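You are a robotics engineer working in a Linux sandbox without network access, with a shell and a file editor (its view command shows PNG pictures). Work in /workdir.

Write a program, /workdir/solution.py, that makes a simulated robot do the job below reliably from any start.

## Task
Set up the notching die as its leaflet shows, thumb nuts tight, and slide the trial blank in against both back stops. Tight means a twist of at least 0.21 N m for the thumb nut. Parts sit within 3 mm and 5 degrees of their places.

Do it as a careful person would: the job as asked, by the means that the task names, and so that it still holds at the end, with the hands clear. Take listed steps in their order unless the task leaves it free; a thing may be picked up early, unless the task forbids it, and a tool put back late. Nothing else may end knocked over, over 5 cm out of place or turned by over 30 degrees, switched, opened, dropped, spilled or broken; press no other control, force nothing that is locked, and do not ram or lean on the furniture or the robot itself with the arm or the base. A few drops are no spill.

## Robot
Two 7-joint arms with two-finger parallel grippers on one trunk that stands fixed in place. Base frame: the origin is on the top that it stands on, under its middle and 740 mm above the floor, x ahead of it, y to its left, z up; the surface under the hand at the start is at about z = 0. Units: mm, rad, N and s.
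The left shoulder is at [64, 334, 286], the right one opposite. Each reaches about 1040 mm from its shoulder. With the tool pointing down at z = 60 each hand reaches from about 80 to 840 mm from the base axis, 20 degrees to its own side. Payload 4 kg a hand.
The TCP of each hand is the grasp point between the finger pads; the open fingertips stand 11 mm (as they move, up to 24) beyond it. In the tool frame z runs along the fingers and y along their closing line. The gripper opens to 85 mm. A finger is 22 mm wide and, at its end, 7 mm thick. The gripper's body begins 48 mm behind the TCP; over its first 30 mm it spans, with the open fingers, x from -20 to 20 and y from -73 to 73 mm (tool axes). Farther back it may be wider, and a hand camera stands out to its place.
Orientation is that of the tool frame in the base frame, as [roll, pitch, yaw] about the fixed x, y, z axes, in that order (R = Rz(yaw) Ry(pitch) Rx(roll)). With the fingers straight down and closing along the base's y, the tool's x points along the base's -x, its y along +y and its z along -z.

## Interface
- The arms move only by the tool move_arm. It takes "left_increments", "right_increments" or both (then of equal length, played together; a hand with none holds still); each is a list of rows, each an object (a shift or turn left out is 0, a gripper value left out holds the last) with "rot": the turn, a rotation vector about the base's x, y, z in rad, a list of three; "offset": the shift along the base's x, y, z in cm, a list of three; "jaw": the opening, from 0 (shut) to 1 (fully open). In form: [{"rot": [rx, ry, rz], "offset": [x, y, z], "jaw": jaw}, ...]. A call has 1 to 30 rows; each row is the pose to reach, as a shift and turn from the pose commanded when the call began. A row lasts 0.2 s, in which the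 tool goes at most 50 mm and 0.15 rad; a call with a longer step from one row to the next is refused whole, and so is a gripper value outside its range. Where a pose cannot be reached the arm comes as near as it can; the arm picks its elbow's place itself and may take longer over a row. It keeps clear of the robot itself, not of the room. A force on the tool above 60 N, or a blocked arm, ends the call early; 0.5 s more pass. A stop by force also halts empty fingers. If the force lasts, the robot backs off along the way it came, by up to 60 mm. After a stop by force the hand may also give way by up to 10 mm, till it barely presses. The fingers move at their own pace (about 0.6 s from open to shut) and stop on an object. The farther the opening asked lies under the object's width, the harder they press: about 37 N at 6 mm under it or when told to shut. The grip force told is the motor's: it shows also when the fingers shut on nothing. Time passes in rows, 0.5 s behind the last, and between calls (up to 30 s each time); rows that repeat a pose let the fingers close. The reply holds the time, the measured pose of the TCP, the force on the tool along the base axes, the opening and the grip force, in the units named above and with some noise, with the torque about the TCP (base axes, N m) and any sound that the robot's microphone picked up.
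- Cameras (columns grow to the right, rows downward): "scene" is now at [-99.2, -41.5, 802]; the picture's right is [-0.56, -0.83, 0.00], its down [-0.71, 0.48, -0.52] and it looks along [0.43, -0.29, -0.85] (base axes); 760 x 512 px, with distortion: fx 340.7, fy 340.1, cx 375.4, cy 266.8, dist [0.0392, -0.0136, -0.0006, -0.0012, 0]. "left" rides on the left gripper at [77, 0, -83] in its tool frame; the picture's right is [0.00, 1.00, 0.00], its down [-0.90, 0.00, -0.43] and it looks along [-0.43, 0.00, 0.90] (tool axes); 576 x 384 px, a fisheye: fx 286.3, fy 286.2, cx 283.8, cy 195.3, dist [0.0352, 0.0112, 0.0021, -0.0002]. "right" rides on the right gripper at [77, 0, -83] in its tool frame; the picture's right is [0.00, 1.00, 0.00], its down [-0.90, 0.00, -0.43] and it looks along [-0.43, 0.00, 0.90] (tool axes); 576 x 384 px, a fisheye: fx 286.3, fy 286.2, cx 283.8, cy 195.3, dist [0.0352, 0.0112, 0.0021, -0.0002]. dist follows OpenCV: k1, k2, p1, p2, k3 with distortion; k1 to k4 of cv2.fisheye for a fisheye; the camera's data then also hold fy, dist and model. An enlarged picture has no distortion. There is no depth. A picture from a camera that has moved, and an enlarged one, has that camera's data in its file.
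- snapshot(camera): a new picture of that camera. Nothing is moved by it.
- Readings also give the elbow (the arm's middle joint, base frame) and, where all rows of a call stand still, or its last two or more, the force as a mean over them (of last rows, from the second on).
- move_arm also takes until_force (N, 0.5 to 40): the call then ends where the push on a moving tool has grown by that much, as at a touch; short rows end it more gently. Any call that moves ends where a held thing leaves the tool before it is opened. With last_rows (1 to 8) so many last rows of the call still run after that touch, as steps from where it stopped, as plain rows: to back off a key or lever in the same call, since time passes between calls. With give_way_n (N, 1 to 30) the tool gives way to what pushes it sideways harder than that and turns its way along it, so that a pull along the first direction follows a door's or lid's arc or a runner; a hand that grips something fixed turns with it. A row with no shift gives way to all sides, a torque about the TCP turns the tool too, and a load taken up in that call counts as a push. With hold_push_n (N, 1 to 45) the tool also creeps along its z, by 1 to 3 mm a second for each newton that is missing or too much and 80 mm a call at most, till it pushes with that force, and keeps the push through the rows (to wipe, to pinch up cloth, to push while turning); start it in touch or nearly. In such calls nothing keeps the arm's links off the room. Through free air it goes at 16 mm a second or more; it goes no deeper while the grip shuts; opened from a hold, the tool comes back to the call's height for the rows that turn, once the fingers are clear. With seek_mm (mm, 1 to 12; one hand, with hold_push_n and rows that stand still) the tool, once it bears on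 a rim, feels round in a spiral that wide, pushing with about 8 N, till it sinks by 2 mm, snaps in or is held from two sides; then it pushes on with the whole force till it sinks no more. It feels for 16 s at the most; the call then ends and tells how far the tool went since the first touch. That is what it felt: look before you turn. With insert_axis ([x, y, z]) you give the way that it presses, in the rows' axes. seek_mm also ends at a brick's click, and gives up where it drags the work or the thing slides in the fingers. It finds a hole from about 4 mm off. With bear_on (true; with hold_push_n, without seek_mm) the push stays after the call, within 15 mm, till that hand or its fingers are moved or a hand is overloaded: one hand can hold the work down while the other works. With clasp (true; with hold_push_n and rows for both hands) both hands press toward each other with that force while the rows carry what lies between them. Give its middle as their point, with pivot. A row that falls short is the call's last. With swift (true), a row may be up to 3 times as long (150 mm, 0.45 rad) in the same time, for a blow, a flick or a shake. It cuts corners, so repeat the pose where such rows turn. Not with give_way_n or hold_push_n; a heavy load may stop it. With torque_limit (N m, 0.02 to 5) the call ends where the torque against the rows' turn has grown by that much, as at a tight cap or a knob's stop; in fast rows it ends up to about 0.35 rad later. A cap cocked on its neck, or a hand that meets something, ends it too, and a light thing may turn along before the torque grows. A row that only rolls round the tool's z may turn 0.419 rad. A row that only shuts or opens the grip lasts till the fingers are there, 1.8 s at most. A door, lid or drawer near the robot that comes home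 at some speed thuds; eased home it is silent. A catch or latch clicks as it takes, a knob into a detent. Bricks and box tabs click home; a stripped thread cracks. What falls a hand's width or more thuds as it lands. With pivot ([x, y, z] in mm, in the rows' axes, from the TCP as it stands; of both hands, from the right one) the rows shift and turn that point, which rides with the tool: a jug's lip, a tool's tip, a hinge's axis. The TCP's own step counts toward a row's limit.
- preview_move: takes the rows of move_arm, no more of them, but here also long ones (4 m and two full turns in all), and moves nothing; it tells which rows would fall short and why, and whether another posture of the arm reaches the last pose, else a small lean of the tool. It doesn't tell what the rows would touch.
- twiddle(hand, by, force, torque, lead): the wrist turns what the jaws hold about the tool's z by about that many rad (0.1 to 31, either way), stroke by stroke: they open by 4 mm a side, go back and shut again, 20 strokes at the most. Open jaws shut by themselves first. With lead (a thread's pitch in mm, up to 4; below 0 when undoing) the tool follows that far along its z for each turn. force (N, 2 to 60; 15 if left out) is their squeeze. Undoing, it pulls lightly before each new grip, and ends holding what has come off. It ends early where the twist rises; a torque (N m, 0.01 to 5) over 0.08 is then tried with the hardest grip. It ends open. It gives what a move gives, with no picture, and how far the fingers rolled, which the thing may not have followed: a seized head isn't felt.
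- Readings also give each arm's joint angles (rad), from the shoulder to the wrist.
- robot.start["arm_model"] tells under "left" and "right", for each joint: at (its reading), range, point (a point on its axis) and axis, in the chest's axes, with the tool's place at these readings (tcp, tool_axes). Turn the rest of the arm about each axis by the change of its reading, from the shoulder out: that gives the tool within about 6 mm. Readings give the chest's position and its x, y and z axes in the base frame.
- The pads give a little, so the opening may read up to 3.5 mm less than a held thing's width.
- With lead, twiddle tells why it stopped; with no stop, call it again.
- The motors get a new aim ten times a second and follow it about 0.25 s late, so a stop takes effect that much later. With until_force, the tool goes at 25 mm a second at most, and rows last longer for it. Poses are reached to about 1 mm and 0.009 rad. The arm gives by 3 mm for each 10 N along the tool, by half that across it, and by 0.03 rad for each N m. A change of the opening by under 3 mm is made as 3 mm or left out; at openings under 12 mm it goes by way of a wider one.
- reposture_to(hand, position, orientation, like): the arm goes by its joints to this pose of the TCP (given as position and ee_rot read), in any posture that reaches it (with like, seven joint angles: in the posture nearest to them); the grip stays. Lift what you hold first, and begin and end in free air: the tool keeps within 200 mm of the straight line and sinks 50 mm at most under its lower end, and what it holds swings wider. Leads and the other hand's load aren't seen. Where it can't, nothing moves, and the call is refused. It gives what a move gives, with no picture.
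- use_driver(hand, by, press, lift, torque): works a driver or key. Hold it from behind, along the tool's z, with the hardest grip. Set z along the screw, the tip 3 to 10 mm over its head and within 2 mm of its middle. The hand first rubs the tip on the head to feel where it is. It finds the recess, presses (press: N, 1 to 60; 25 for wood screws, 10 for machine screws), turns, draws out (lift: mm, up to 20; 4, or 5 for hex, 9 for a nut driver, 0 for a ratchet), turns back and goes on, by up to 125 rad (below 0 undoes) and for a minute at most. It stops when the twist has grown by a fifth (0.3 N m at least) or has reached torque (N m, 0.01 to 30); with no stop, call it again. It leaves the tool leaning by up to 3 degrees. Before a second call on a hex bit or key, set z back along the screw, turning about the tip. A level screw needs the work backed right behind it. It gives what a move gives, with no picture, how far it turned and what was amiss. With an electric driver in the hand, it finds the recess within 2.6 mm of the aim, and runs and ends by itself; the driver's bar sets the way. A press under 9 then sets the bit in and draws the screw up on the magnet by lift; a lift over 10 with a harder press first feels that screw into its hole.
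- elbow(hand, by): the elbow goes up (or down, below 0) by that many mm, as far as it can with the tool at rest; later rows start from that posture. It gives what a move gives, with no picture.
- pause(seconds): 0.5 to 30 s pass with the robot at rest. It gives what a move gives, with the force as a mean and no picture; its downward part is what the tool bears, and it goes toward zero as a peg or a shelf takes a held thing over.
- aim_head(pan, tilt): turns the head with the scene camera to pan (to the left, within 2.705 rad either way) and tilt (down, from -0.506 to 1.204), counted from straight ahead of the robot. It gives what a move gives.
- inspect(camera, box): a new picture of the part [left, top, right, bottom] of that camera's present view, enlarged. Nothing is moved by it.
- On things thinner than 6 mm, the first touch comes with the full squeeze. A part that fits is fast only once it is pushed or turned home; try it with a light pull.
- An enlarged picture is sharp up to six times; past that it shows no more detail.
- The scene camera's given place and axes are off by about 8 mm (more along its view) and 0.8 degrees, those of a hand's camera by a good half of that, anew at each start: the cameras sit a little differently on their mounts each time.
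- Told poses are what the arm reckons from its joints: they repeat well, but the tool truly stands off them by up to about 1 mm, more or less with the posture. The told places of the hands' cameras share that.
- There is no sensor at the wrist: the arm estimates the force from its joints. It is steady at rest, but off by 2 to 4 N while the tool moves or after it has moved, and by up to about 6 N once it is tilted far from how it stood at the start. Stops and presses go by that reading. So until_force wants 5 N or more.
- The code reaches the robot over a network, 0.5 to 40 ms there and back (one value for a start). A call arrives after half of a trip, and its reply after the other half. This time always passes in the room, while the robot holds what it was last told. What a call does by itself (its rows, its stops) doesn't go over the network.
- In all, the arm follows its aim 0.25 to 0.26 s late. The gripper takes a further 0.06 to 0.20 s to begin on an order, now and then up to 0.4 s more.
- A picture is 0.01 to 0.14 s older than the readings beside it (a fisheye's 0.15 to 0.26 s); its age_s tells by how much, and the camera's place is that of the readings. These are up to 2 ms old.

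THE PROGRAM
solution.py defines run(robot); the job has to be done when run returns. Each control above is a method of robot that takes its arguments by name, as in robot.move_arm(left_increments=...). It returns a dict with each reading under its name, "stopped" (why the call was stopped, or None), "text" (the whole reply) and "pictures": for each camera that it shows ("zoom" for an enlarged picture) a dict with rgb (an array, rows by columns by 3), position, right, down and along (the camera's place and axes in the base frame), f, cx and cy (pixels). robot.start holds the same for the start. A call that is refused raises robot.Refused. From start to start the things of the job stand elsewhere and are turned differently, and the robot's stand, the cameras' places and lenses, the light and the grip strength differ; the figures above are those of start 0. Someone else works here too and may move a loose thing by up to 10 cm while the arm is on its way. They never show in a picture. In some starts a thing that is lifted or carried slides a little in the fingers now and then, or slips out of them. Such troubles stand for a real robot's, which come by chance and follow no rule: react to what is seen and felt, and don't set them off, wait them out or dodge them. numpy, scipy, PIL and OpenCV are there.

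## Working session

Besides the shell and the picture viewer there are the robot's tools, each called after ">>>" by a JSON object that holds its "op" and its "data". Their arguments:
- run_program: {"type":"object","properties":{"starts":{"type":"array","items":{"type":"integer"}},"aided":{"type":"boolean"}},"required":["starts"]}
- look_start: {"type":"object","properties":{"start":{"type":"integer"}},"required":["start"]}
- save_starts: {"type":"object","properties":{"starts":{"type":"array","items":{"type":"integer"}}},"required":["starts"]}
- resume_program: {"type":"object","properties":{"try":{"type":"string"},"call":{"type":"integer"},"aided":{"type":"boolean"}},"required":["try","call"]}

Start 0 reads:
clock: 0.0
left_position: [457.4, -53.2, 389.0]
left_ee_rot: [3.14, 0.0, -3.138]
left_contact_force: [0.0, 0.0, 0.0]
left_moment: [0.0, 0.0, 0.0]
left_opening: 85.1
left_grasp_force: 0.1
left_joint angles: [0.789, 0.623, 0.061, 0.721, -0.035, 1.799, 2.391]
left_elbow: [237.0, 158.9, 627.1]
right_position: [61.7, -676.5, 348.6]
right_ee_rot: [3.141, -0.002, -3.142]
right_contact_force: [0.0, 0.0, 0.0]
right_moment: [0.0, 0.0, 0.0]
right_opening: 85.1
right_grasp_force: 0.1
right_joint angles: [-1.484, 0.082, 0.094, 1.639, -0.007, 1.421, -1.564]
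right_elbow: [57.8, -366.0, 704.9]
chest position: [-0.1, -0.0, 285.8]
chest axes: [[1.0, 0.0004, 0.0], [-0.0004, 1.0, 0.0], [0.0, 0.0, 1.0]]
head pan, tilt: [-0.599, 1.023]
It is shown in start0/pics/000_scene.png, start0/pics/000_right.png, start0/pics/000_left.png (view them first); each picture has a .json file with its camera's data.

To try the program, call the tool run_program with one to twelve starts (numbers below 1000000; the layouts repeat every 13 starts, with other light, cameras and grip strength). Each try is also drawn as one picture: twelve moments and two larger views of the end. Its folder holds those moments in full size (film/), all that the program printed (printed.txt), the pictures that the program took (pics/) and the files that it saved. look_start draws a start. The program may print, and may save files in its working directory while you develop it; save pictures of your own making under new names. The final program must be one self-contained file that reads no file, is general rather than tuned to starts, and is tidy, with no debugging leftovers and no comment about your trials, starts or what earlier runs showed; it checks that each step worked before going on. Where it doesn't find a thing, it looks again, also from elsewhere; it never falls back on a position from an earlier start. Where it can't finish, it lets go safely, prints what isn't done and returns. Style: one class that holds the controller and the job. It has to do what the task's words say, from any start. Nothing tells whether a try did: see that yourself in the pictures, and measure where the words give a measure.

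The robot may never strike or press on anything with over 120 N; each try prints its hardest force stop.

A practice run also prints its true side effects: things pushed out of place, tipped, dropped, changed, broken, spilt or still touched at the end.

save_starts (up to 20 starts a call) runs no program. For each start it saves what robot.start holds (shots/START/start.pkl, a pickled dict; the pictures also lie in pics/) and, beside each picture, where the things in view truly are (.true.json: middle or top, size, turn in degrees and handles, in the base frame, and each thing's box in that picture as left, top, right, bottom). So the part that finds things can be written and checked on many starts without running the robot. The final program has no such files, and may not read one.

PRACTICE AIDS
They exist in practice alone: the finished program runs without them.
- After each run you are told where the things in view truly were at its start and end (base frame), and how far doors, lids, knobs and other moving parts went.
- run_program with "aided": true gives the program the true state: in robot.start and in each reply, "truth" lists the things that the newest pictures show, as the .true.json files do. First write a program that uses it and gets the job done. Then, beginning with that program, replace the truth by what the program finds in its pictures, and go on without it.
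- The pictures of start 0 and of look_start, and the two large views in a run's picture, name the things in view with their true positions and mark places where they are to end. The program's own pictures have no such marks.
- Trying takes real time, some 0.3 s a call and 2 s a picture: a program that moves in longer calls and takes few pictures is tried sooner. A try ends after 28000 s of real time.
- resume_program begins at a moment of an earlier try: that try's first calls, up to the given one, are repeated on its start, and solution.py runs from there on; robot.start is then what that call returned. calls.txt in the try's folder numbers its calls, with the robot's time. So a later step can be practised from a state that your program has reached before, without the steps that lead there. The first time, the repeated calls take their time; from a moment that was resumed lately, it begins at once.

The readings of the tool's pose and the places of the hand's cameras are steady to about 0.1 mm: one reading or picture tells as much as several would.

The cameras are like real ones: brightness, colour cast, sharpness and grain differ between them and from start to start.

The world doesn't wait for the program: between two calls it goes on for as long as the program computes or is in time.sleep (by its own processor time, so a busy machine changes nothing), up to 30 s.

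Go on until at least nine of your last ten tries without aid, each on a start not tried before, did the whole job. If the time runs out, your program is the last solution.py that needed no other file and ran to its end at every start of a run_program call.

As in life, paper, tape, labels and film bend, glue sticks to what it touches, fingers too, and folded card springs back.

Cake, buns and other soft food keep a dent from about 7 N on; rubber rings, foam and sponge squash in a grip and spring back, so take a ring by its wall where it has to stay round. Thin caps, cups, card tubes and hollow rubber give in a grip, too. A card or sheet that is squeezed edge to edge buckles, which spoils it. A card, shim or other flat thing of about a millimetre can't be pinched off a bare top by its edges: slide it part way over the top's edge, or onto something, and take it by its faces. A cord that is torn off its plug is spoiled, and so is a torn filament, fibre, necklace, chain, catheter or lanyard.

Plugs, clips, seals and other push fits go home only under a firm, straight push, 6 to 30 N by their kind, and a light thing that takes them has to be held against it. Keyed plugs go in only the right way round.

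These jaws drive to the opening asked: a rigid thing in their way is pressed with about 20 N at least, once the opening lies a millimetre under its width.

```bash
cd /workdir; ls -laR . | head -50; cat start0/pics/*.json; nproc; free -g; python3 -c "import cv2, scipy, numpy; print(cv2.__version__, scipy.__version__, numpy.__version__)"; pip list 2>/dev/null
```

```text
.:
total 16
drwxr-xr-x  4 agent agent 4096 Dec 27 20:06 .
drwxr-xr-x 22 root  root  4096 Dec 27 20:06 ..
drwxr-xr-x  2 agent agent 4096 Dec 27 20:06 pics
drwxr-xr-x  3 agent agent 4096 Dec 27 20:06 start0

./pics:
total 8
drwxr-xr-x 2 agent agent 4096 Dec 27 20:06 .
drwxr-xr-x 4 agent agent 4096 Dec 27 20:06 ..

./start0:
total 12
drwxr-xr-x 3 agent agent 4096 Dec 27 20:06 .
drwxr-xr-x 4 agent agent 4096 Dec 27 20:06 ..
drwxr-xr-x 2 agent agent 4096 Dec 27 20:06 pics

./start0/pics:
total 1232
drwxr-xr-x 2 agent agent   4096 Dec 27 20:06 .
drwxr-xr-x 3 agent agent   4096 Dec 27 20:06 ..
-rw-r--r-- 1 agent agent    268 Jan  1  1970 000_left.json
-rw-r--r-- 1 agent agent 331088 Jan  1  1970 000_left.png
-rw-r--r-- 1 agent agent    270 Jan  1  1970 000_right.json
-rw-r--r-- 1 agent agent 327683 Jan  1  1970 000_right.png
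-rw-r--r-- 1 agent agent    276 Jan  1  1970 000_scene.json
-rw-r--r-- 1 agent agent 574011 Jan  1  1970 000_scene.png
{"position": [380.8, -52.9, 471.4], "right": [-0.0025, 1.0, 0.0007], "down": [0.9027, 0.0019, 0.4302], "along": [0.4302, 0.0018, -0.9027], "f": 286.3, "cx": 283.8, "cy": 195.3, "fy": 286.2, "dist": [0.0352, 0.0112, 0.0021, -0.0002], "model": "fisheye", "age_s": 0.206}{"position": [-15.2, -677.0, 431.8], "right": [0.0003, 1.0, -0.0014], "down": [0.9034, 0.0004, 0.4288], "along": [0.4288, -0.0014, -0.9034], "f": 286.3, "cx": 283.8, "cy": 195.3, "fy": 286.2, "dist": [0.0352, 0.0112, 0.0021, -0.0002], "model": "fisheye", "age_s": 0.166}{"position": [-99.2, -41.5, 802.0], "right": [-0.5627, -0.8266, 0.0], "down": [-0.7059, 0.4805, -0.5204], "along": [0.4302, -0.2928, -0.8539], "f": 340.7, "cx": 375.4, "cy": 266.8, "fy": 340.1, "dist": [0.0392, -0.0136, -0.0006, -0.0012, 0], "model": "radial", "age_s": 0.138}2
               total        used        free      shared  buff/cache   available
Mem:               3           0           3           0           0           3
Swap:              0           0           0
4.12.0 1.16.1 2.3.5
```

View /workdir/start0/pics/000_scene.png

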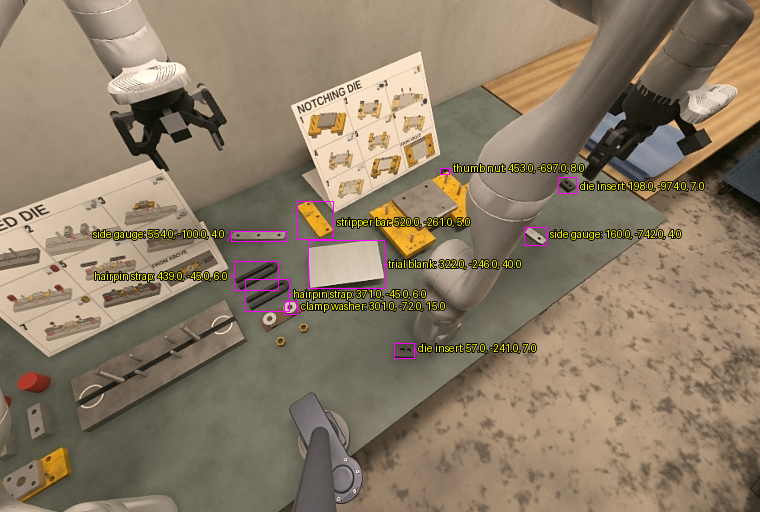

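View /workdir/start0/pics/000_right.png

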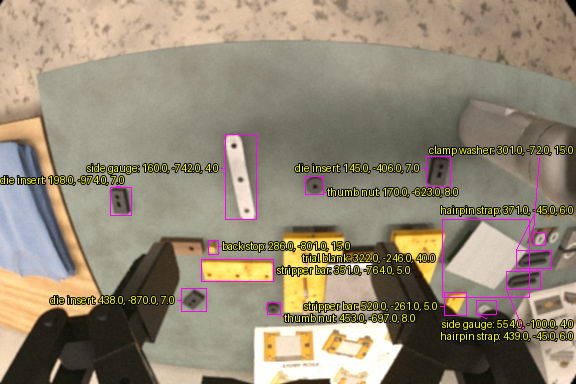

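View /workdir/start0/pics/000_left.png

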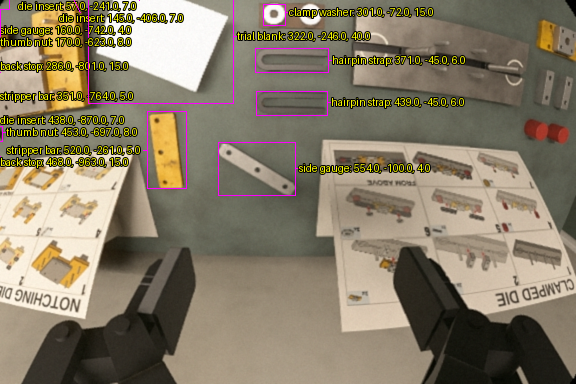

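>>> {"op": "save_starts", "data": {"starts": [0,1,2,3,4,5,6,7,8,9,10,11,12]}}

```text
shots/0: start.pkl, pics/000_scene.true.json, pics/000_right.true.json, pics/000_left.true.json
shots/1: start.pkl, pics/000_scene.true.json, pics/000_right.true.json, pics/000_left.true.json
shots/2: start.pkl, pics/000_scene.true.json, pics/000_right.true.json, pics/000_left.true.json
shots/3: start.pkl, pics/000_scene.true.json, pics/000_right.true.json, pics/000_left.true.json
shots/4: start.pkl, pics/000_scene.true.json, pics/000_right.true.json, pics/000_left.true.json
shots/5: start.pkl, pics/000_scene.true.json, pics/000_right.true.json, pics/000_left.true.json
shots/6: start.pkl, pics/000_scene.true.json, pics/000_right.true.json, pics/000_left.true.json
shots/7: start.pkl, pics/000_scene.true.json, pics/000_right.true.json, pics/000_left.true.json
shots/8: start.pkl, pics/000_scene.true.json, pics/000_right.true.json, pics/000_left.true.json
shots/9: start.pkl, pics/000_scene.true.json, pics/000_right.true.json, pics/000_left.true.json
shots/10: start.pkl, pics/000_scene.true.json, pics/000_right.true.json, pics/000_left.true.json
shots/11: start.pkl, pics/000_scene.true.json, pics/000_right.true.json, pics/000_left.true.json
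shots/12: start.pkl, pics/000_scene.true.json, pics/000_right.true.json, pics/000_left.true.json
```

>>> {"op": "look_start", "data": {"start": 1}}

```text
clock: 0.0
left_position: [411.8, 472.7, 370.2]
left_ee_rot: [-3.142, 0.0, 3.141]
left_contact_force: [0.0, 0.0, 0.0]
left_moment: [0.0, 0.0, 0.0]
left_opening: 85.1
left_grasp_force: 0.0
left_joint angles: [0.271, 0.183, 0.817, 1.503, -0.133, 1.513, -2.595]
left_elbow: [139.9, 316.0, 698.9]
right_position: [375.8, 13.1, 302.7]
right_ee_rot: [-3.141, 0.0, 3.141]
right_contact_force: [0.0, 0.0, 0.0]
right_moment: [0.0, 0.0, 0.0]
right_opening: 85.1
right_grasp_force: 0.0
right_joint angles: [0.826, 0.387, 0.002, 1.388, 0.0, 1.368, 2.318]
right_elbow: [171.8, -216.9, 676.1]
chest position: [-0.0, 0.1, 285.7]
chest axes: [[1.0, 0.0, 0.0], [0.0, 1.0, 0.0], [0.0, 0.0, 1.0]]
head pan, tilt: [0.106, 1.197]
pictures: runs/002_start1/pics/000_scene.png, runs/002_start1/pics/000_right.png, runs/002_start1/pics/000_left.png
```

```bash
cd /workdir; ls -R shots/0 runs; for c in scene right left; do cat shots/0/pics/000_$c.true.json; echo; echo; done; python3 -c "
import pickle
d=pickle.load(open('shots/0/start.pkl','rb'))
for k,v in d.items():
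    if k=='pictures':
        for c,p in v.items(): print(c,{a:(b if a!='rgb' else b.shape) for a,b in p.items()})
    else: print(k,repr(v))
"
```

```text
runs:
002_start1

runs/002_start1:
pics

runs/002_start1/pics:
000_left.json
000_left.png
000_right.json
000_right.png
000_scene.json
000_scene.png

shots/0:
pics
start.pkl

shots/0/pics:
000_left.json
000_left.png
000_left.true.json
000_right.json
000_right.png
000_right.true.json
000_scene.json
000_scene.png
000_scene.true.json
{"time_s": 0.0, "things": [{"name": "die insert", "centre": [57.0, -241.0, 7.0], "size": [48.0, 30.0, 14.0], "yaw": -126.0, "tilt": 0, "foot_top_z": [0.0, 14.0], "box": [394, 343, 414, 358]}, {"name": "die insert", "centre": [145.0, -406.0, 7.0], "size": [48.0, 30.0, 14.0], "yaw": 179.0, "tilt": 0, "foot_top_z": [0.0, 14.0]}, {"name": "die insert", "centre": [198.0, -974.0, 7.0], "size": [48.0, 30.0, 14.0], "yaw": 176.0, "tilt": 0, "foot_top_z": [0.0, 14.0], "box": [558, 177, 576, 193]}, {"name": "die insert", "centre": [438.0, -870.0, 7.0], "size": [48.0, 30.0, 14.0], "yaw": -43.0, "tilt": 0, "foot_top_z": [0.0, 14.0]}, {"name": "back stop", "centre": [286.0, -801.0, 15.0], "size": [14.0, 14.0, 29.0], "yaw": 131.0, "tilt": 0, "foot_top_z": [0.0, 29.0]}, {"name": "side gauge", "centre": [554.0, -100.0, 4.0], "size": [26.0, 148.0, 8.0], "yaw": 147.0, "tilt": 0, "foot_top_z": [0.0, 8.0], "box": [231, 231, 286, 241]}, {"name": "stripper bar", "centre": [520.0, -261.0, 5.0], "size": [46.0, 136.0, 10.0], "yaw": -90.0, "tilt": 0, "foot_top_z": [0.0, 10.0], "box": [297, 201, 333, 239]}, {"name": "back stop", "centre": [468.0, -963.0, 15.0], "size": [14.0, 14.0, 29.0], "yaw": -60.0, "tilt": 0, "foot_top_z": [0.0, 29.0]}, {"name": "side gauge", "centre": [160.0, -742.0, 4.0], "size": [26.0, 148.0, 8.0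], "yaw": -83.0, "tilt": 0, "foot_top_z": [0.0, 8.0], "box": [524, 227, 546, 245]}, {"name": "stripper bar", "centre": [351.0, -764.0, 5.0], "size": [46.0, 136.0, 10.0], "yaw": 0.0, "tilt": 0, "foot_top_z": [0.0, 10.0]}, {"name": "trial blank", "centre": [322.0, -246.0, 40.0], "size": [185.0, 120.0, 1.0], "yaw": -115.0, "tilt": 0, "foot_top_z": [40.0, 41.0], "box": [308, 240, 384, 288]}, {"name": "thumb nut", "centre": [170.0, -623.0, 8.0], "size": [28.0, 28.0, 15.0], "yaw": 99.0, "tilt": 0, "foot_top_z": [0.0, 15.0]}, {"name": "thumb nut", "centre": [453.0, -697.0, 8.0], "size": [28.0, 28.0, 15.0], "yaw": -48.0, "tilt": 0, "foot_top_z": [0.0, 15.0], "box": [440, 168, 449, 174]}, {"name": "hairpin strap", "centre": [439.0, -45.0, 6.0], "size": [110.0, 34.0, 12.0], "yaw": -90.0, "tilt": 0, "foot_top_z": [0.0, 12.0], "box": [234, 261, 278, 290]}, {"name": "hairpin strap", "centre": [371.0, -45.0, 6.0], "size": [110.0, 34.0, 12.0], "yaw": -90.0, "tilt": 0, "foot_top_z": [0.0, 12.0], "box": [245, 279, 289, 311]}, {"name": "clamp washer", "centre": [301.0, -72.0, 15.0], "size": [32.0, 32.0, 6.0], "yaw": -90.0, "tilt": 0, "foot_top_z": [12.0, 18.0], "box": [284, 301, 297, 314]}]}

{"time_s": 0.0, "things": [{"name": "die insert", "centre": [57.0, -241.0, 7.0], "size": [48.0, 30.0, 14.0], "yaw": -126.0, "tilt": 0, "foot_top_z": [0.0, 14.0]}, {"name": "die insert", "centre": [145.0, -406.0, 7.0], "size": [48.0, 30.0, 14.0], "yaw": 179.0, "tilt": 0, "foot_top_z": [0.0, 14.0], "box": [426, 156, 450, 186]}, {"name": "die insert", "centre": [198.0, -974.0, 7.0], "size": [48.0, 30.0, 14.0], "yaw": 176.0, "tilt": 0, "foot_top_z": [0.0, 14.0], "box": [110, 187, 131, 215]}, {"name": "die insert", "centre": [438.0, -870.0, 7.0], "size": [48.0, 30.0, 14.0], "yaw": -43.0, "tilt": 0, "foot_top_z":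 [0.0, 14.0], "box": [181, 288, 206, 311]}, {"name": "back stop", "centre": [286.0, -801.0, 15.0], "size": [14.0, 14.0, 29.0], "yaw": 131.0, "tilt": 0, "foot_top_z": [0.0, 29.0], "box": [208, 240, 218, 254]}, {"name": "side gauge", "centre": [554.0, -100.0, 4.0], "size": [26.0, 148.0, 8.0], "yaw": 147.0, "tilt": 0, "foot_top_z": [0.0, 8.0], "box": [476, 300, 496, 314]}, {"name": "stripper bar", "centre": [520.0, -261.0, 5.0], "size": [46.0, 136.0, 10.0], "yaw": -90.0, "tilt": 0, "foot_top_z": [0.0, 10.0], "box": [444, 292, 466, 315]}, {"name": "back stop", "centre": [468.0, -963.0, 15.0], "size": [14.0, 14.0, 29.0], "yaw": -60.0, "tilt": 0, "foot_top_z": [0.0, 29.0]}, {"name": "side gauge", "centre": [160.0, -742.0, 4.0], "size": [26.0, 148.0, 8.0], "yaw": -83.0, "tilt": 0, "foot_top_z": [0.0, 8.0], "box": [225, 134, 256, 219]}, {"name": "stripper bar", "centre": [351.0, -764.0, 5.0], "size": [46.0, 136.0, 10.0], "yaw": 0.0, "tilt": 0, "foot_top_z": [0.0, 10.0], "box": [201, 259, 273, 281]}, {"name": "trial blank", "centre": [322.0, -246.0, 40.0], "size": [185.0, 120.0, 1.0], "yaw": -115.0, "tilt": 0, "foot_top_z": [40.0, 41.0], "box": [442, 219, 529, 297]}, {"name": "thumb nut", "centre": [170.0, -623.0, 8.0], "size": [28.0, 28.0, 15.0], "yaw": 99.0, "tilt": 0, "foot_top_z": [0.0, 15.0], "box": [305, 176, 323, 194]}, {"name": "thumb nut", "centre": [453.0, -697.0, 8.0], "size": [28.0, 28.0, 15.0], "yaw": -48.0, "tilt": 0, "foot_top_z": [0.0, 15.0], "box": [267, 302, 280, 314]}, {"name": "hairpin strap", "centre": [439.0, -45.0, 6.0], "size": [110.0, 34.0, 12.0], "yaw": -90.0, "tilt": 0, "foot_top_z": [0.0, 12.0], "box": [506, 271, 540, 289]}, {"name": "hairpin strap", "centre": [371.0, -45.0, 6.0], "size": [110.0, 34.0, 12.0], "yaw": -90.0, "tilt": 0, "foot_top_z": [0.0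, 12.0], "box": [516, 250, 551, 268]}, {"name": "clamp washer", "centre": [301.0, -72.0, 15.0], "size": [32.0, 32.0, 6.0], "yaw": -90.0, "tilt": 0, "foot_top_z": [12.0, 18.0], "box": [533, 232, 545, 245]}]}

{"time_s": 0.0, "things": [{"name": "die insert", "centre": [57.0, -241.0, 7.0], "size": [48.0, 30.0, 14.0], "yaw": -126.0, "tilt": 0, "foot_top_z": [0.0, 14.0], "box": [143, -135, 193, -95]}, {"name": "die insert", "centre": [145.0, -406.0, 7.0], "size": [48.0, 30.0, 14.0], "yaw": 179.0, "tilt": 0, "foot_top_z": [0.0, 14.0], "box": [59, -69, 101, -27]}, {"name": "die insert", "centre": [198.0, -974.0, 7.0], "size": [48.0, 30.0, 14.0], "yaw": 176.0, "tilt": 0, "foot_top_z": [0.0, 14.0]}, {"name": "die insert", "centre": [438.0, -870.0, 7.0], "size": [48.0, 30.0, 14.0], "yaw": -43.0, "tilt": 0, "foot_top_z": [0.0, 14.0], "box": [-49, 121, -34, 146]}, {"name": "back stop", "centre": [286.0, -801.0, 15.0], "size": [14.0, 14.0, 29.0], "yaw": 131.0, "tilt": 0, "foot_top_z": [0.0, 29.0], "box": [-50, 61, -37, 75]}, {"name": "side gauge", "centre": [554.0, -100.0, 4.0], "size": [26.0, 148.0, 8.0], "yaw": 147.0, "tilt": 0, "foot_top_z": [0.0, 8.0], "box": [218, 142, 295, 195]}, {"name": "stripper bar", "centre": [520.0, -261.0, 5.0], "size": [46.0, 136.0, 10.0], "yaw": -90.0, "tilt": 0, "foot_top_z": [0.0, 10.0], "box": [147, 111, 186, 188]}, {"name": "back stop", "centre": [468.0, -963.0, 15.0], "size": [14.0, 14.0, 29.0], "yaw": -60.0, "tilt": 0, "foot_top_z": [0.0, 29.0], "box": [-62, 145, -52, 154]}, {"name": "side gauge", "centre": [160.0, -742.0, 4.0], "size": [26.0, 148.0, 8.0], "yaw": -83.0, "tilt": 0, "foot_top_z": [0.0, 8.0], "box": [-44, -9, -10, 47]}, {"name": "stripper bar", "centre": [351.0, -764.0, 5.0], "size": [46.0, 136.0, 10.0], "yaw": 0.0, "tilt": 0, "foot_top_z":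 [0.0, 10.0], "box": [-49, 78, -16, 110]}, {"name": "trial blank", "centre": [322.0, -246.0, 40.0], "size": [185.0, 120.0, 1.0], "yaw": -115.0, "tilt": 0, "foot_top_z": [40.0, 41.0], "box": [88, -37, 233, 103]}, {"name": "thumb nut", "centre": [170.0, -623.0, 8.0], "size": [28.0, 28.0, 15.0], "yaw": 99.0, "tilt": 0, "foot_top_z": [0.0, 15.0], "box": [-14, -18, 9, 9]}, {"name": "thumb nut", "centre": [453.0, -697.0, 8.0], "size": [28.0, 28.0, 15.0], "yaw": -48.0, "tilt": 0, "foot_top_z": [0.0, 15.0], "box": [-11, 126, 2, 141]}, {"name": "hairpin strap", "centre": [439.0, -45.0, 6.0], "size": [110.0, 34.0, 12.0], "yaw": -90.0, "tilt": 0, "foot_top_z": [0.0, 12.0], "box": [256, 91, 327, 115]}, {"name": "hairpin strap", "centre": [371.0, -45.0, 6.0], "size": [110.0, 34.0, 12.0], "yaw": -90.0, "tilt": 0, "foot_top_z": [0.0, 12.0], "box": [255, 48, 328, 72]}, {"name": "clamp washer", "centre": [301.0, -72.0, 15.0], "size": [32.0, 32.0, 6.0], "yaw": -90.0, "tilt": 0, "foot_top_z": [12.0, 18.0], "box": [263, 4, 285, 25]}]}

stopped None
text 'clock: 0.0\nleft_position: [457.4, -53.2, 389.0]\nleft_ee_rot: [3.14, 0.0, -3.138]\nleft_contact_force: [0.0, 0.0, 0.0]\nleft_moment: [0.0, 0.0, 0.0]\nleft_opening: 85.1\nleft_grasp_force: 0.1\nleft_joint angles: [0.789, 0.623, 0.061, 0.721, -0.035, 1.799, 2.391]\nleft_elbow: [237.0, 158.9, 627.1]\nright_position: [61.7, -676.5, 348.6]\nright_ee_rot: [3.141, -0.002, -3.142]\nright_contact_force: [0.0, 0.0, 0.0]\nright_moment: [0.0, 0.0, 0.0]\nright_opening: 85.1\nright_grasp_force: 0.1\nright_joint angles: [-1.484, 0.082, 0.094, 1.639, -0.007, 1.421, -1.564]\nright_elbow: [57.8, -366.0, 704.9]\nchest position: [-0.1, -0.0, 285.8]\nchest axes: [[1.0, 0.0004, 0.0], [-0.0004, 1.0, 0.0], [0.0, 0.0, 1.0]]\nhead pan, tilt: [-0.599, 1.023]'
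clock 0.0
left_position [457.4, -53.2, 389.0]
left_ee_rot [3.14, 0.0, -3.138]
left_contact_force [0.0, 0.0, 0.0]
left_moment [0.0, 0.0, 0.0]
left_opening 85.1
left_grasp_force 0.1
left_joint angles [0.789, 0.623, 0.061, 0.721, -0.035, 1.799, 2.391]
left_elbow [237.0, 158.9, 627.1]
right_position [61.7, -676.5, 348.6]
right_ee_rot [3.141, -0.002, -3.142]
right_contact_force [0.0, 0.0, 0.0]
right_moment [0.0, 0.0, 0.0]
right_opening 85.1
right_grasp_force 0.1
right_joint angles [-1.484, 0.082, 0.094, 1.639, -0.007, 1.421, -1.564]
right_elbow [57.8, -366.0, 704.9]
chest position [-0.1, -0.0, 285.8]
chest axes [[1.0, 0.0004, 0.0], [-0.0004, 1.0, 0.0], [0.0, 0.0, 1.0]]
head pan, tilt [-0.599, 1.023]
scene {'position': array([-99.2, -41.5, 802. ]), 'right': array([-0.5627, -0.8266,  0.    ]), 'down': array([-0.7059,  0.4805, -0.5204]), 'along': array([ 0.4302, -0.2928, -0.8539]), 'f': 340.7, 'cx': 375.4, 'cy': 266.8, 'fy': 340.1, 'dist': array([ 0.0392, -0.0136, -0.0006, -0.0012,  0.    ]), 'model': 'radial', 'age_s': 0.138, 'rgb': (512, 760, 3)}
right {'position': array([ -15.2, -677. ,  431.8]), 'right': array([ 3.0e-04,  1.0e+00, -1.4e-03]), 'down': array([9.034e-01, 4.000e-04, 4.288e-01]), 'along': array([ 0.4288, -0.0014, -0.9034]), 'f': 286.3, 'cx': 283.8, 'cy': 195.3, 'fy': 286.2, 'dist': array([ 0.0352,  0.0112,  0.0021, -0.0002]), 'model': 'fisheye', 'age_s': 0.166, 'rgb': (384, 576, 3)}
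left {'position': array([380.8, -52.9, 471.4]), 'right': array([-2.5e-03,  1.0e+00,  7.0e-04]), 'down': array([0.9027, 0.0019, 0.4302]), 'along': array([ 0.4302,  0.0018, -0.9027]), 'f': 286.3, 'cx': 283.8, 'cy': 195.3, 'fy': 286.2, 'dist': array([ 0.0352,  0.0112,  0.0021, -0.0002]), 'model': 'fisheye', 'age_s': 0.206, 'rgb': (384, 576, 3)}
arm_model {'left': {'at': [0.78924, 0.62273, 0.06144, 0.72047, -0.03526, 1.79961, 2.3918], 'range': [[-3.05433, 3.05433], [-2.19911, 2.19911], [-3.05433, 3.05433], [0.03491, 2.53073], [-3.05433, 3.05433], [-2.04204, 2.04204], [-3.05433, 3.05433]], 'point': [[60.0, 330.0, -128.3], [63.8, 333.8, 0.0], [154.8, 251.2, 170.9], [236.9, 159.4, 341.6], [381.5, 16.6, 388.5], [457.1, -53.6, 412.5], [457.1, -53.5, 245.0]], 'axis': [[0.0, 0.0, -1.0], [0.7098, 0.7044, 0.0], [0.4109, -0.414, 0.8123], [0.6733, 0.7385, 0.0359], [0.7143, -0.6622, 0.2263], [0.6796, 0.7336, 0.0015], [0.0007, 0.0014, -1.0]], 'slides': [False, False, False, False, False, False, False], 'tcp': [457.2, -53.3, 103.0], 'tool_axes': [[-1.0, -0.0026, -0.0007], [-0.0026, 1.0, 0.0014], [0.0007, 0.0014, -1.0]]}, 'right': {'at': [-1.48388, 0.08255, 0.09442, 1.63886, -0.00698, 1.42, -1.56294], 'range': [[-3.05433, 3.05433], [-2.19911, 2.19911], [-3.05433, 3.05433], [0.03491, 2.53073], [-3.05433, 3.05433], [-2.04204, 2.04204], [-3.05433, 3.05433]], 'point': [[60.0, -330.0, -128.3], [54.6, -330.5, 0.0], [49.8, -348.3, 209.7], [57.7, -365.6, 419.3], [62.3, -571.7, 388.1], [61.6, -676.5, 372.2], [61.6, -676.6, 204.8]], 'axis': [[0.0, 0.0, 1.0], [0.9962, 0.0868, 0.0], [-0.0072, 0.0821, -0.9966], [0.9999, -0.0072, -0.0078], [0.0083, 0.9887, 0.1496], [1.0, -0.0083, -0.0009], [0.001, 0.0006, 1.0]], 'slides': [False, False, False, False, False, False, False], 'tcp': [61.5, -676.7, 62.7], 'tool_axes':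 [[-1.0, 0.0005, 0.001], [0.0005, 1.0, -0.0006], [-0.001, -0.0006, -1.0]]}}
```

View /workdir/runs/002_start1/pics/000_scene.png

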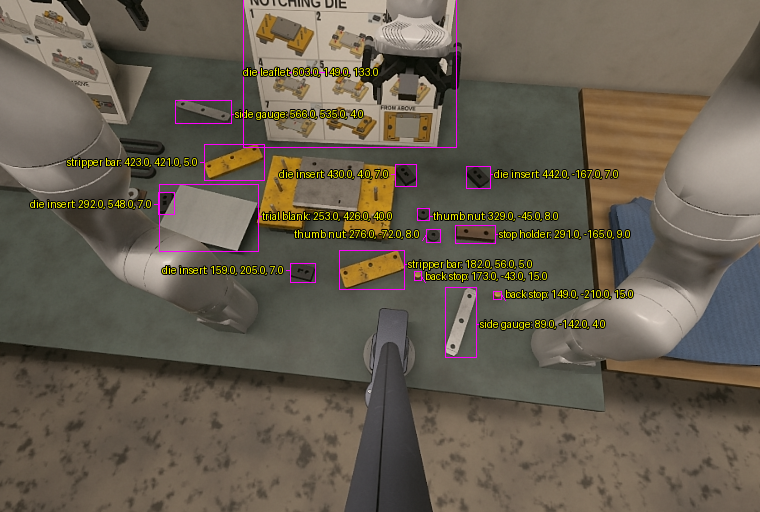

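```bash
cd /workdir; mkdir -p dev; cat > dev/sheet.py <<'E'
import pickle, numpy as np, json
from PIL import Image
for k in range(0,13,4):
    W=Image.new('RGB',(1520,1024))
    for i in range(4):
        if k+i>12: break
        d=pickle.load(open(f'shots/{k+i}/start.pkl','rb'))
        W.paste(Image.fromarray(d['pictures']['scene']['rgb']),((i%2)*760,(i//2)*512))
    W.save(f'dev/sheet{k}.png')
for s in range(13):
    d=pickle.load(open(f'shots/{s}/start.pkl','rb'))
    print('---',s,d['left_position'],d['right_position'],d['head pan, tilt'],d['chest position'],d['pictures']['scene']['position'])
    seen={}
    for c in ['scene','left','right']:
        for t in json.load(open(f'shots/{s}/pics/000_{c}.true.json'))['things']:
            seen[(t['name'],tuple(t.get('centre',t.get('top',[]))))]=t
    for k in sorted(seen):
        t=dict(seen[k]); t.pop('box',None)
        print('  ',t['name'],t.get('centre'),t['yaw'], t['size'] if s<2 or t['name'] not in ('die insert','back stop','side gauge','stripper bar','thumb nut','trial blank') else '', {a:b for a,b in t.items() if a not in('name','centre','yaw','size','tilt','foot_top_z')} or '')
E
python3 dev/sheet.py
```

```text
--- 0 [457.4, -53.2, 389.0] [61.7, -676.5, 348.6] [-0.599, 1.023] [-0.1, -0.0, 285.8] [-99.2 -41.5 802. ]
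   back stop [286.0, -801.0, 15.0] 131.0 [14.0, 14.0, 29.0] 
   back stop [468.0, -963.0, 15.0] -60.0 [14.0, 14.0, 29.0] 
   clamp washer [301.0, -72.0, 15.0] -90.0 [32.0, 32.0, 6.0] 
   die insert [57.0, -241.0, 7.0] -126.0 [48.0, 30.0, 14.0] 
   die insert [145.0, -406.0, 7.0] 179.0 [48.0, 30.0, 14.0] 
   die insert [198.0, -974.0, 7.0] 176.0 [48.0, 30.0, 14.0] 
   die insert [438.0, -870.0, 7.0] -43.0 [48.0, 30.0, 14.0] 
   hairpin strap [371.0, -45.0, 6.0] -90.0 [110.0, 34.0, 12.0] 
   hairpin strap [439.0, -45.0, 6.0] -90.0 [110.0, 34.0, 12.0] 
   side gauge [160.0, -742.0, 4.0] -83.0 [26.0, 148.0, 8.0] 
   side gauge [554.0, -100.0, 4.0] 147.0 [26.0, 148.0, 8.0] 
   stripper bar [351.0, -764.0, 5.0] 0.0 [46.0, 136.0, 10.0] 
   stripper bar [520.0, -261.0, 5.0] -90.0 [46.0, 136.0, 10.0] 
   thumb nut [170.0, -623.0, 8.0] 99.0 [28.0, 28.0, 15.0] 
   thumb nut [453.0, -697.0, 8.0] -48.0 [28.0, 28.0, 15.0] 
   trial blank [322.0, -246.0, 40.0] -115.0 [185.0, 120.0, 1.0] 
--- 1 [411.8, 472.7, 370.2] [375.8, 13.1, 302.7] [0.106, 1.197] [-0.0, 0.1, 285.7] [-100.4    6.5  790.4]
   back stop [149.0, -210.0, 15.0] -100.0 [14.0, 14.0, 29.0] 
   back stop [173.0, -43.0, 15.0] 85.0 [14.0, 14.0, 29.0] 
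   blank stand [268.0, 423.0, 20.0] -98.0 [140.0, 80.0, 40.0] 
   die insert [159.0, 205.0, 7.0] -98.0 [48.0, 30.0, 14.0] 
   die insert [292.0, 548.0, 7.0] 17.0 [48.0, 30.0, 14.0] 
   die insert [430.0, 4.0, 7.0] 39.0 [48.0, 30.0, 14.0] 
   die insert [442.0, -167.0, 7.0] 43.0 [48.0, 30.0, 14.0] 
   die leaflet [603.0, 149.0, 133.0] -87.0 [420.0, 193.0, 265.0] 
   side gauge [89.0, -142.0, 4.0] 74.0 [26.0, 148.0, 8.0] 
   side gauge [566.0, 535.0, 4.0] 167.0 [26.0, 148.0, 8.0] 
   stop holder [291.0, -165.0, 9.0] -90.0 [84.0, 28.0, 18.0] 
   stripper bar [182.0, 56.0, 5.0] 25.0 [46.0, 136.0, 10.0] 
   stripper bar [423.0, 421.0, 5.0] 32.0 [46.0, 136.0, 10.0] 
   thumb nut [276.0, -72.0, 8.0] 81.0 [28.0, 28.0, 15.0] 
   thumb nut [329.0, -45.0, 8.0] 106.0 [28.0, 28.0, 15.0] 
   trial blank [253.0, 426.0, 40.0] -98.0 [185.0, 120.0, 1.0] 
--- 2 [379.3, 450.2, 330.2] [376.5, -10.9, 358.5] [0.286, 1.098] [0.1, -0.0, 285.8] [-94.7  19.2 796.7]
   back stop [237.0, -31.0, 15.0] -13.0  
   back stop [376.0, -252.0, 15.0] 27.0  
   blank stand [297.0, 474.0, 20.0] -60.0 [140.0, 80.0, 40.0] 
   clamp washer [301.0, 628.0, 15.0] -90.0 [32.0, 32.0, 6.0] 
   die insert [72.0, -125.0, 7.0] -156.0  
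   die insert [120.0, 211.0, 7.0] 142.0  
   die insert [149.0, 14.0, 7.0] 39.0  
   die insert [167.0, 393.0, 7.0] 81.0  
   hairpin strap [371.0, 655.0, 6.0] -90.0 [110.0, 34.0, 12.0] 
   side gauge [459.0, -168.0, 4.0] 101.0  
   side gauge [622.0, 480.0, 4.0] 39.0  
   stripper bar [362.0, -49.0, 5.0] 1.0  
   stripper bar [474.0, 426.0, 5.0] -12.0  
   thumb nut [190.0, -54.0, 8.0] 88.0  
   thumb nut [482.0, -53.0, 8.0] -48.0  
   trial blank [284.0, 467.0, 40.0] -60.0  
--- 3 [542.1, -39.6, 290.4] [61.8, -676.3, 340.6] [-0.763, 1.014] [-0.0, 0.0, 285.8] [-106.3  -51.4  802.7]
   back stop [282.0, -820.0, 15.0] -77.0  
   clamp washer [251.0, -68.0, 15.0] -90.0 [32.0, 32.0, 6.0] 
   clamping leaflet [547.0, 170.0, 133.0] -90.0 [420.0, 193.0, 265.0] 
   die insert [64.0, -762.0, 7.0] 167.0  
   die insert [116.0, -483.0, 7.0] 138.0  
   die insert [121.0, -219.0, 7.0] -142.0  
   die insert [152.0, -376.0, 7.0] -33.0  
   hairpin strap [321.0, -95.0, 6.0] -90.0 [110.0, 34.0, 12.0] 
   hairpin strap [389.0, -95.0, 6.0] -90.0 [110.0, 34.0, 12.0] 
   side gauge [431.0, -746.0, 4.0] -168.0  
   side gauge [538.0, -235.0, 4.0] 155.0  
   stripper bar [353.0, -843.0, 5.0] -1.0  
   stripper bar [407.0, -341.0, 5.0] 162.0  
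   thumb nut [135.0, -825.0, 8.0] 120.0  
   thumb nut [189.0, -742.0, 8.0] 58.0  
   trial blank [275.0, -300.0, 40.0] -75.0  
--- 4 [452.1, 543.9, 350.5] [375.4, 23.3, 289.3] [0.325, 1.075] [-0.0, 0.1, 285.9] [-93.9  22.3 798.3]
   back stop [236.0, -205.0, 15.0] 24.0  
   back stop [243.0, 21.0, 15.0] -31.0  
   die insert [158.0, 300.0, 7.0] 177.0  
   die insert [187.0, -96.0, 7.0] 82.0  
   die insert [199.0, 362.0, 7.0] -22.0  
   die insert [232.0, 566.0, 7.0] 68.0  
   die leaflet [629.0, 182.0, 133.0] -89.0 [420.0, 193.0, 265.0] 
   hairpin strap [439.0, 655.0, 6.0] -90.0 [110.0, 34.0, 12.0] 
   side gauge [105.0, 40.0, 4.0] -179.0  
   side gauge [617.0, 503.0, 4.0] 170.0  
   stop holder [291.0, -165.0, 9.0] -90.0 [84.0, 28.0, 18.0] 
   stripper bar [389.0, -93.0, 5.0] -155.0  
   stripper bar [450.0, 360.0, 5.0] -146.0  
   thumb nut [194.0, -6.0, 8.0] 37.0  
   thumb nut [231.0, 123.0, 8.0] -6.0  
   trial blank [289.0, 446.0, 40.0] -101.0  
--- 5 [369.5, -70.0, 379.3] [61.6, -676.1, 314.7] [-0.846, 0.836] [0.1, 0.1, 286.0] [-103.1  -64.3  816.9]
   back stop [104.0, -900.0, 15.0] -130.0  
   back stop [212.0, -742.0, 15.0] -39.0  
   clamp washer [301.0, -72.0, 15.0] -90.0 [32.0, 32.0, 6.0] 
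   clamp washer [301.0, -18.0, 15.0] -90.0 [32.0, 32.0, 6.0] 
   die insert [186.0, -639.0, 7.0] 142.0  
   die insert [194.0, -429.0, 7.0] -161.0  
   die insert [214.0, -504.0, 7.0] 0.0  
   die insert [403.0, -148.0, 7.0] 4.0  
   hairpin strap [371.0, -45.0, 6.0] -90.0 [110.0, 34.0, 12.0] 
   side gauge [461.0, -870.0, 4.0] -105.0  
   side gauge [635.0, -250.0, 4.0] 36.0  
   stripper bar [73.0, -753.0, 5.0] 69.0  
   stripper bar [197.0, -306.0, 5.0] 92.0  
   thumb nut [256.0, -767.0, 8.0] 71.0  
   thumb nut [272.0, -704.0, 8.0] 75.0  
   trial blank [340.0, -252.0, 40.0] -95.0  
--- 6 [439.2, 447.4, 302.8] [375.0, 24.8, 305.2] [0.145, 1.073] [0.1, -0.2, 285.8] [-90.8  10.1 798.4]
   back stop [175.0, -3.0, 15.0] 149.0  
   back stop [217.0, -91.0, 15.0] -72.0  
   blank stand [350.0, 462.0, 20.0] -88.0 [140.0, 80.0, 40.0] 
   die insert [126.0, 469.0, 7.0] 136.0  
   die insert [194.0, 364.0, 7.0] 0.0  
   die insert [213.0, -228.0, 7.0] -1.0  
   die insert [463.0, -21.0, 7.0] 123.0  
   die leaflet [613.0, 149.0, 133.0] -90.0 [420.0, 193.0, 265.0] 
   hairpin strap [439.0, 655.0, 6.0] -90.0 [110.0, 34.0, 12.0] 
   side gauge [465.0, -198.0, 4.0] -175.0  
   side gauge [578.0, 478.0, 4.0] -54.0  
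   stripper bar [373.0, -44.0, 5.0] -10.0  
   stripper bar [441.0, 407.0, 5.0] 0.0  
   thumb nut [194.0, 38.0, 8.0] 97.0  
   thumb nut [202.0, 102.0, 8.0] -150.0  
   trial blank [335.0, 462.0, 40.0] -88.0  
--- 7 [452.7, -82.4, 330.4] [62.1, -676.8, 326.2] [-0.899, 0.946] [0.0, 0.3, 285.8] [-110.8  -61.8  807.9]
   back stop [79.0, -822.0, 15.0] -4.0  
   back stop [223.0, -787.0, 7.0] 97.0  
   clamp washer [301.0, -72.0, 15.0] -90.0 [32.0, 32.0, 6.0] 
   die insert [48.0, -441.0, 7.0] -150.0  
   die insert [149.0, -454.0, 7.0] 43.0  
   die insert [195.0, -627.0, 7.0] 74.0  
   die insert [218.0, -514.0, 7.0] 58.0  
   hairpin strap [371.0, -45.0, 6.0] -90.0 [110.0, 34.0, 12.0] 
   hairpin strap [439.0, -45.0, 6.0] -90.0 [110.0, 34.0, 12.0] 
   side gauge [379.0, -969.0, 4.0] -158.0  
   side gauge [438.0, -156.0, 4.0] 81.0  
   stripper bar [459.0, -622.0, 5.0] -166.0  
   stripper bar [534.0, -252.0, 5.0] 111.0  
   thumb nut [242.0, -717.0, 8.0] -126.0  
   thumb nut [442.0, -746.0, 8.0] 52.0  
   trial blank [250.0, -241.0, 40.0] -64.0  
--- 8 [380.8, 258.6, 322.6] [373.1, -52.3, 307.4] [0.225, 1.147] [0.1, -0.0, 285.7] [-97.5  14.3 793.4]
   back stop [278.0, -54.0, 7.0] -64.0  
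   back stop [330.0, -147.0, 15.0] 53.0  
   blank stand [408.0, 460.0, 20.0] -73.0 [140.0, 80.0, 40.0] 
   die insert [108.0, -3.0, 7.0] 158.0  
   die insert [171.0, 232.0, 7.0] 2.0  
   die insert [300.0, 370.0, 7.0] 166.0  
   die insert [378.0, -282.0, 7.0] 57.0  
   die leaflet [630.0, 170.0, 133.0] -90.0 [420.0, 193.0, 265.0] 
   side gauge [105.0, -176.0, 4.0] 108.0  
   side gauge [441.0, 175.0, 4.0] -16.0  
   stop holder [250.0, -104.0, 9.0] -63.0 [84.0, 28.0, 18.0] 
   stripper bar [181.0, 457.0, 5.0] -148.0  
   stripper bar [426.0, -149.0, 5.0] 58.0  
   thumb nut [199.0, 80.0, 8.0] 30.0  
   thumb nut [203.0, 165.0, 8.0] 77.0  
   trial blank [394.0, 456.0, 40.0] -73.0  
--- 9 [430.8, 331.4, 348.2] [376.0, -18.8, 290.6] [0.229, 1.005] [-0.0, -0.1, 285.8] [-87.   17.  803.4]
   back stop [192.0, -91.0, 15.0] -151.0  
   back stop [410.0, -262.0, 15.0] 51.0  
   blank stand [342.0, 452.0, 20.0] -100.0 [140.0, 80.0, 40.0] 
   die insert [124.0, 151.0, 7.0] 97.0  
   die insert [130.0, 503.0, 7.0] 115.0  
   die insert [175.0, 347.0, 7.0] 125.0  
   die insert [208.0, -248.0, 7.0] 133.0  
   die leaflet [630.0, 170.0, 133.0] -90.0 [420.0, 193.0, 265.0] 
   side gauge [489.0, 174.0, 4.0] 10.0  
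   side gauge [551.0, 563.0, 4.0] 162.0  
   stop holder [291.0, -165.0, 9.0] -90.0 [84.0, 28.0, 18.0] 
   stripper bar [434.0, -103.0, 5.0] 14.0  
   stripper bar [453.0, 443.0, 5.0] 15.0  
   thumb nut [153.0, 31.0, 8.0] -158.0  
   thumb nut [304.0, -58.0, 8.0] 88.0  
   trial blank [327.0, 454.0, 40.0] -100.0  
--- 10 [435.8, 323.7, 370.2] [373.5, -43.6, 343.9] [0.024, 1.201] [-0.1, -0.0, 285.8] [-100.3    1.5  790.2]
   back stop [201.0, -87.0, 15.0] -92.0  
   back stop [268.0, -283.0, 15.0] -63.0  
   blank stand [430.0, 406.0, 20.0] -90.0 [140.0, 80.0, 40.0] 
   die insert [149.0, 246.0, 7.0] 168.0  
   die insert [258.0, -14.0, 7.0] 88.0  
   die insert [410.0, -169.0, 7.0] -114.0  
   die insert [502.0, 522.0, 7.0] 51.0  
   die leaflet [626.0, 158.0, 133.0] -89.0 [420.0, 193.0, 265.0] 
   side gauge [441.0, -38.0, 4.0] -18.0  
   side gauge [583.0, 485.0, 4.0] -158.0  
   stop holder [291.0, -165.0, 9.0] -90.0 [84.0, 28.0, 18.0] 
   stripper bar [253.0, 393.0, 5.0] 115.0  
   stripper bar [534.0, -144.0, 5.0] 14.0  
   thumb nut [115.0, 58.0, 8.0] -82.0  
   thumb nut [373.0, -105.0, 8.0] 108.0  
   trial blank [415.0, 406.0, 40.0] -90.0  
--- 11 [456.6, -53.2, 386.8] [168.5, -662.5, 328.0] [-0.565, 1.108] [0.0, -0.2, 285.9] [-103.2  -36.   796.1]
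   back stop [225.0, -777.0, 20.0] -59.0  
   back stop [317.0, -873.0, 15.0] 104.0  
   die insert [195.0, -646.0, 7.0] 43.0  
   die insert [216.0, -355.0, 7.0] -134.0  
   die insert [232.0, -48.0, 7.0] -6.0  
   die insert [460.0, -266.0, 7.0] 138.0  
   hairpin strap [371.0, 55.0, 6.0] -90.0 [110.0, 34.0, 12.0] 
   hairpin strap [439.0, 55.0, 6.0] -90.0 [110.0, 34.0, 12.0] 
   side gauge [421.0, -814.0, 4.0] 6.0  
   side gauge [599.0, -141.0, 4.0] 54.0  
   stop holder [237.0, -796.0, 9.0] -59.0 [84.0, 28.0, 18.0] 
   stripper bar [362.0, -141.0, 5.0] -3.0  
   stripper bar [449.0, -475.0, 5.0] 17.0  
   thumb nut [357.0, -707.0, 8.0] 104.0  
   thumb nut [421.0, -600.0, 8.0] 101.0  
   trial blank [223.0, -192.0, 40.0] -126.0  
--- 12 [447.7, 308.4, 299.9] [455.7, -61.0, 365.7] [0.276, 0.977] [0.1, -0.1, 285.7] [-86.   20.9 805.4]
   back stop [172.0, -141.0, 20.0] -107.0  
   back stop [447.0, -200.0, 15.0] 41.0  
   blank stand [217.0, 455.0, 20.0] -77.0 [140.0, 80.0, 40.0] 
   die insert [119.0, 228.0, 7.0] -177.0  
   die insert [212.0, 71.0, 7.0] 111.0  
   die insert [214.0, 189.0, 7.0] -19.0  
   die insert [265.0, -255.0, 7.0] 18.0  
   die leaflet [621.0, 97.0, 133.0] -90.0 [420.0, 193.0, 265.0] 
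   side gauge [378.0, -246.0, 4.0] 171.0  
   side gauge [469.0, 462.0, 4.0] -143.0  
   stripper bar [303.0, -47.0, 5.0] 90.0  
   stripper bar [328.0, 412.0, 5.0] -13.0  
   thumb nut [407.0, -135.0, 8.0] 166.0  
   thumb nut [432.0, -48.0, 8.0] -137.0  
   trial blank [202.0, 452.0, 40.0] -77.0  
```

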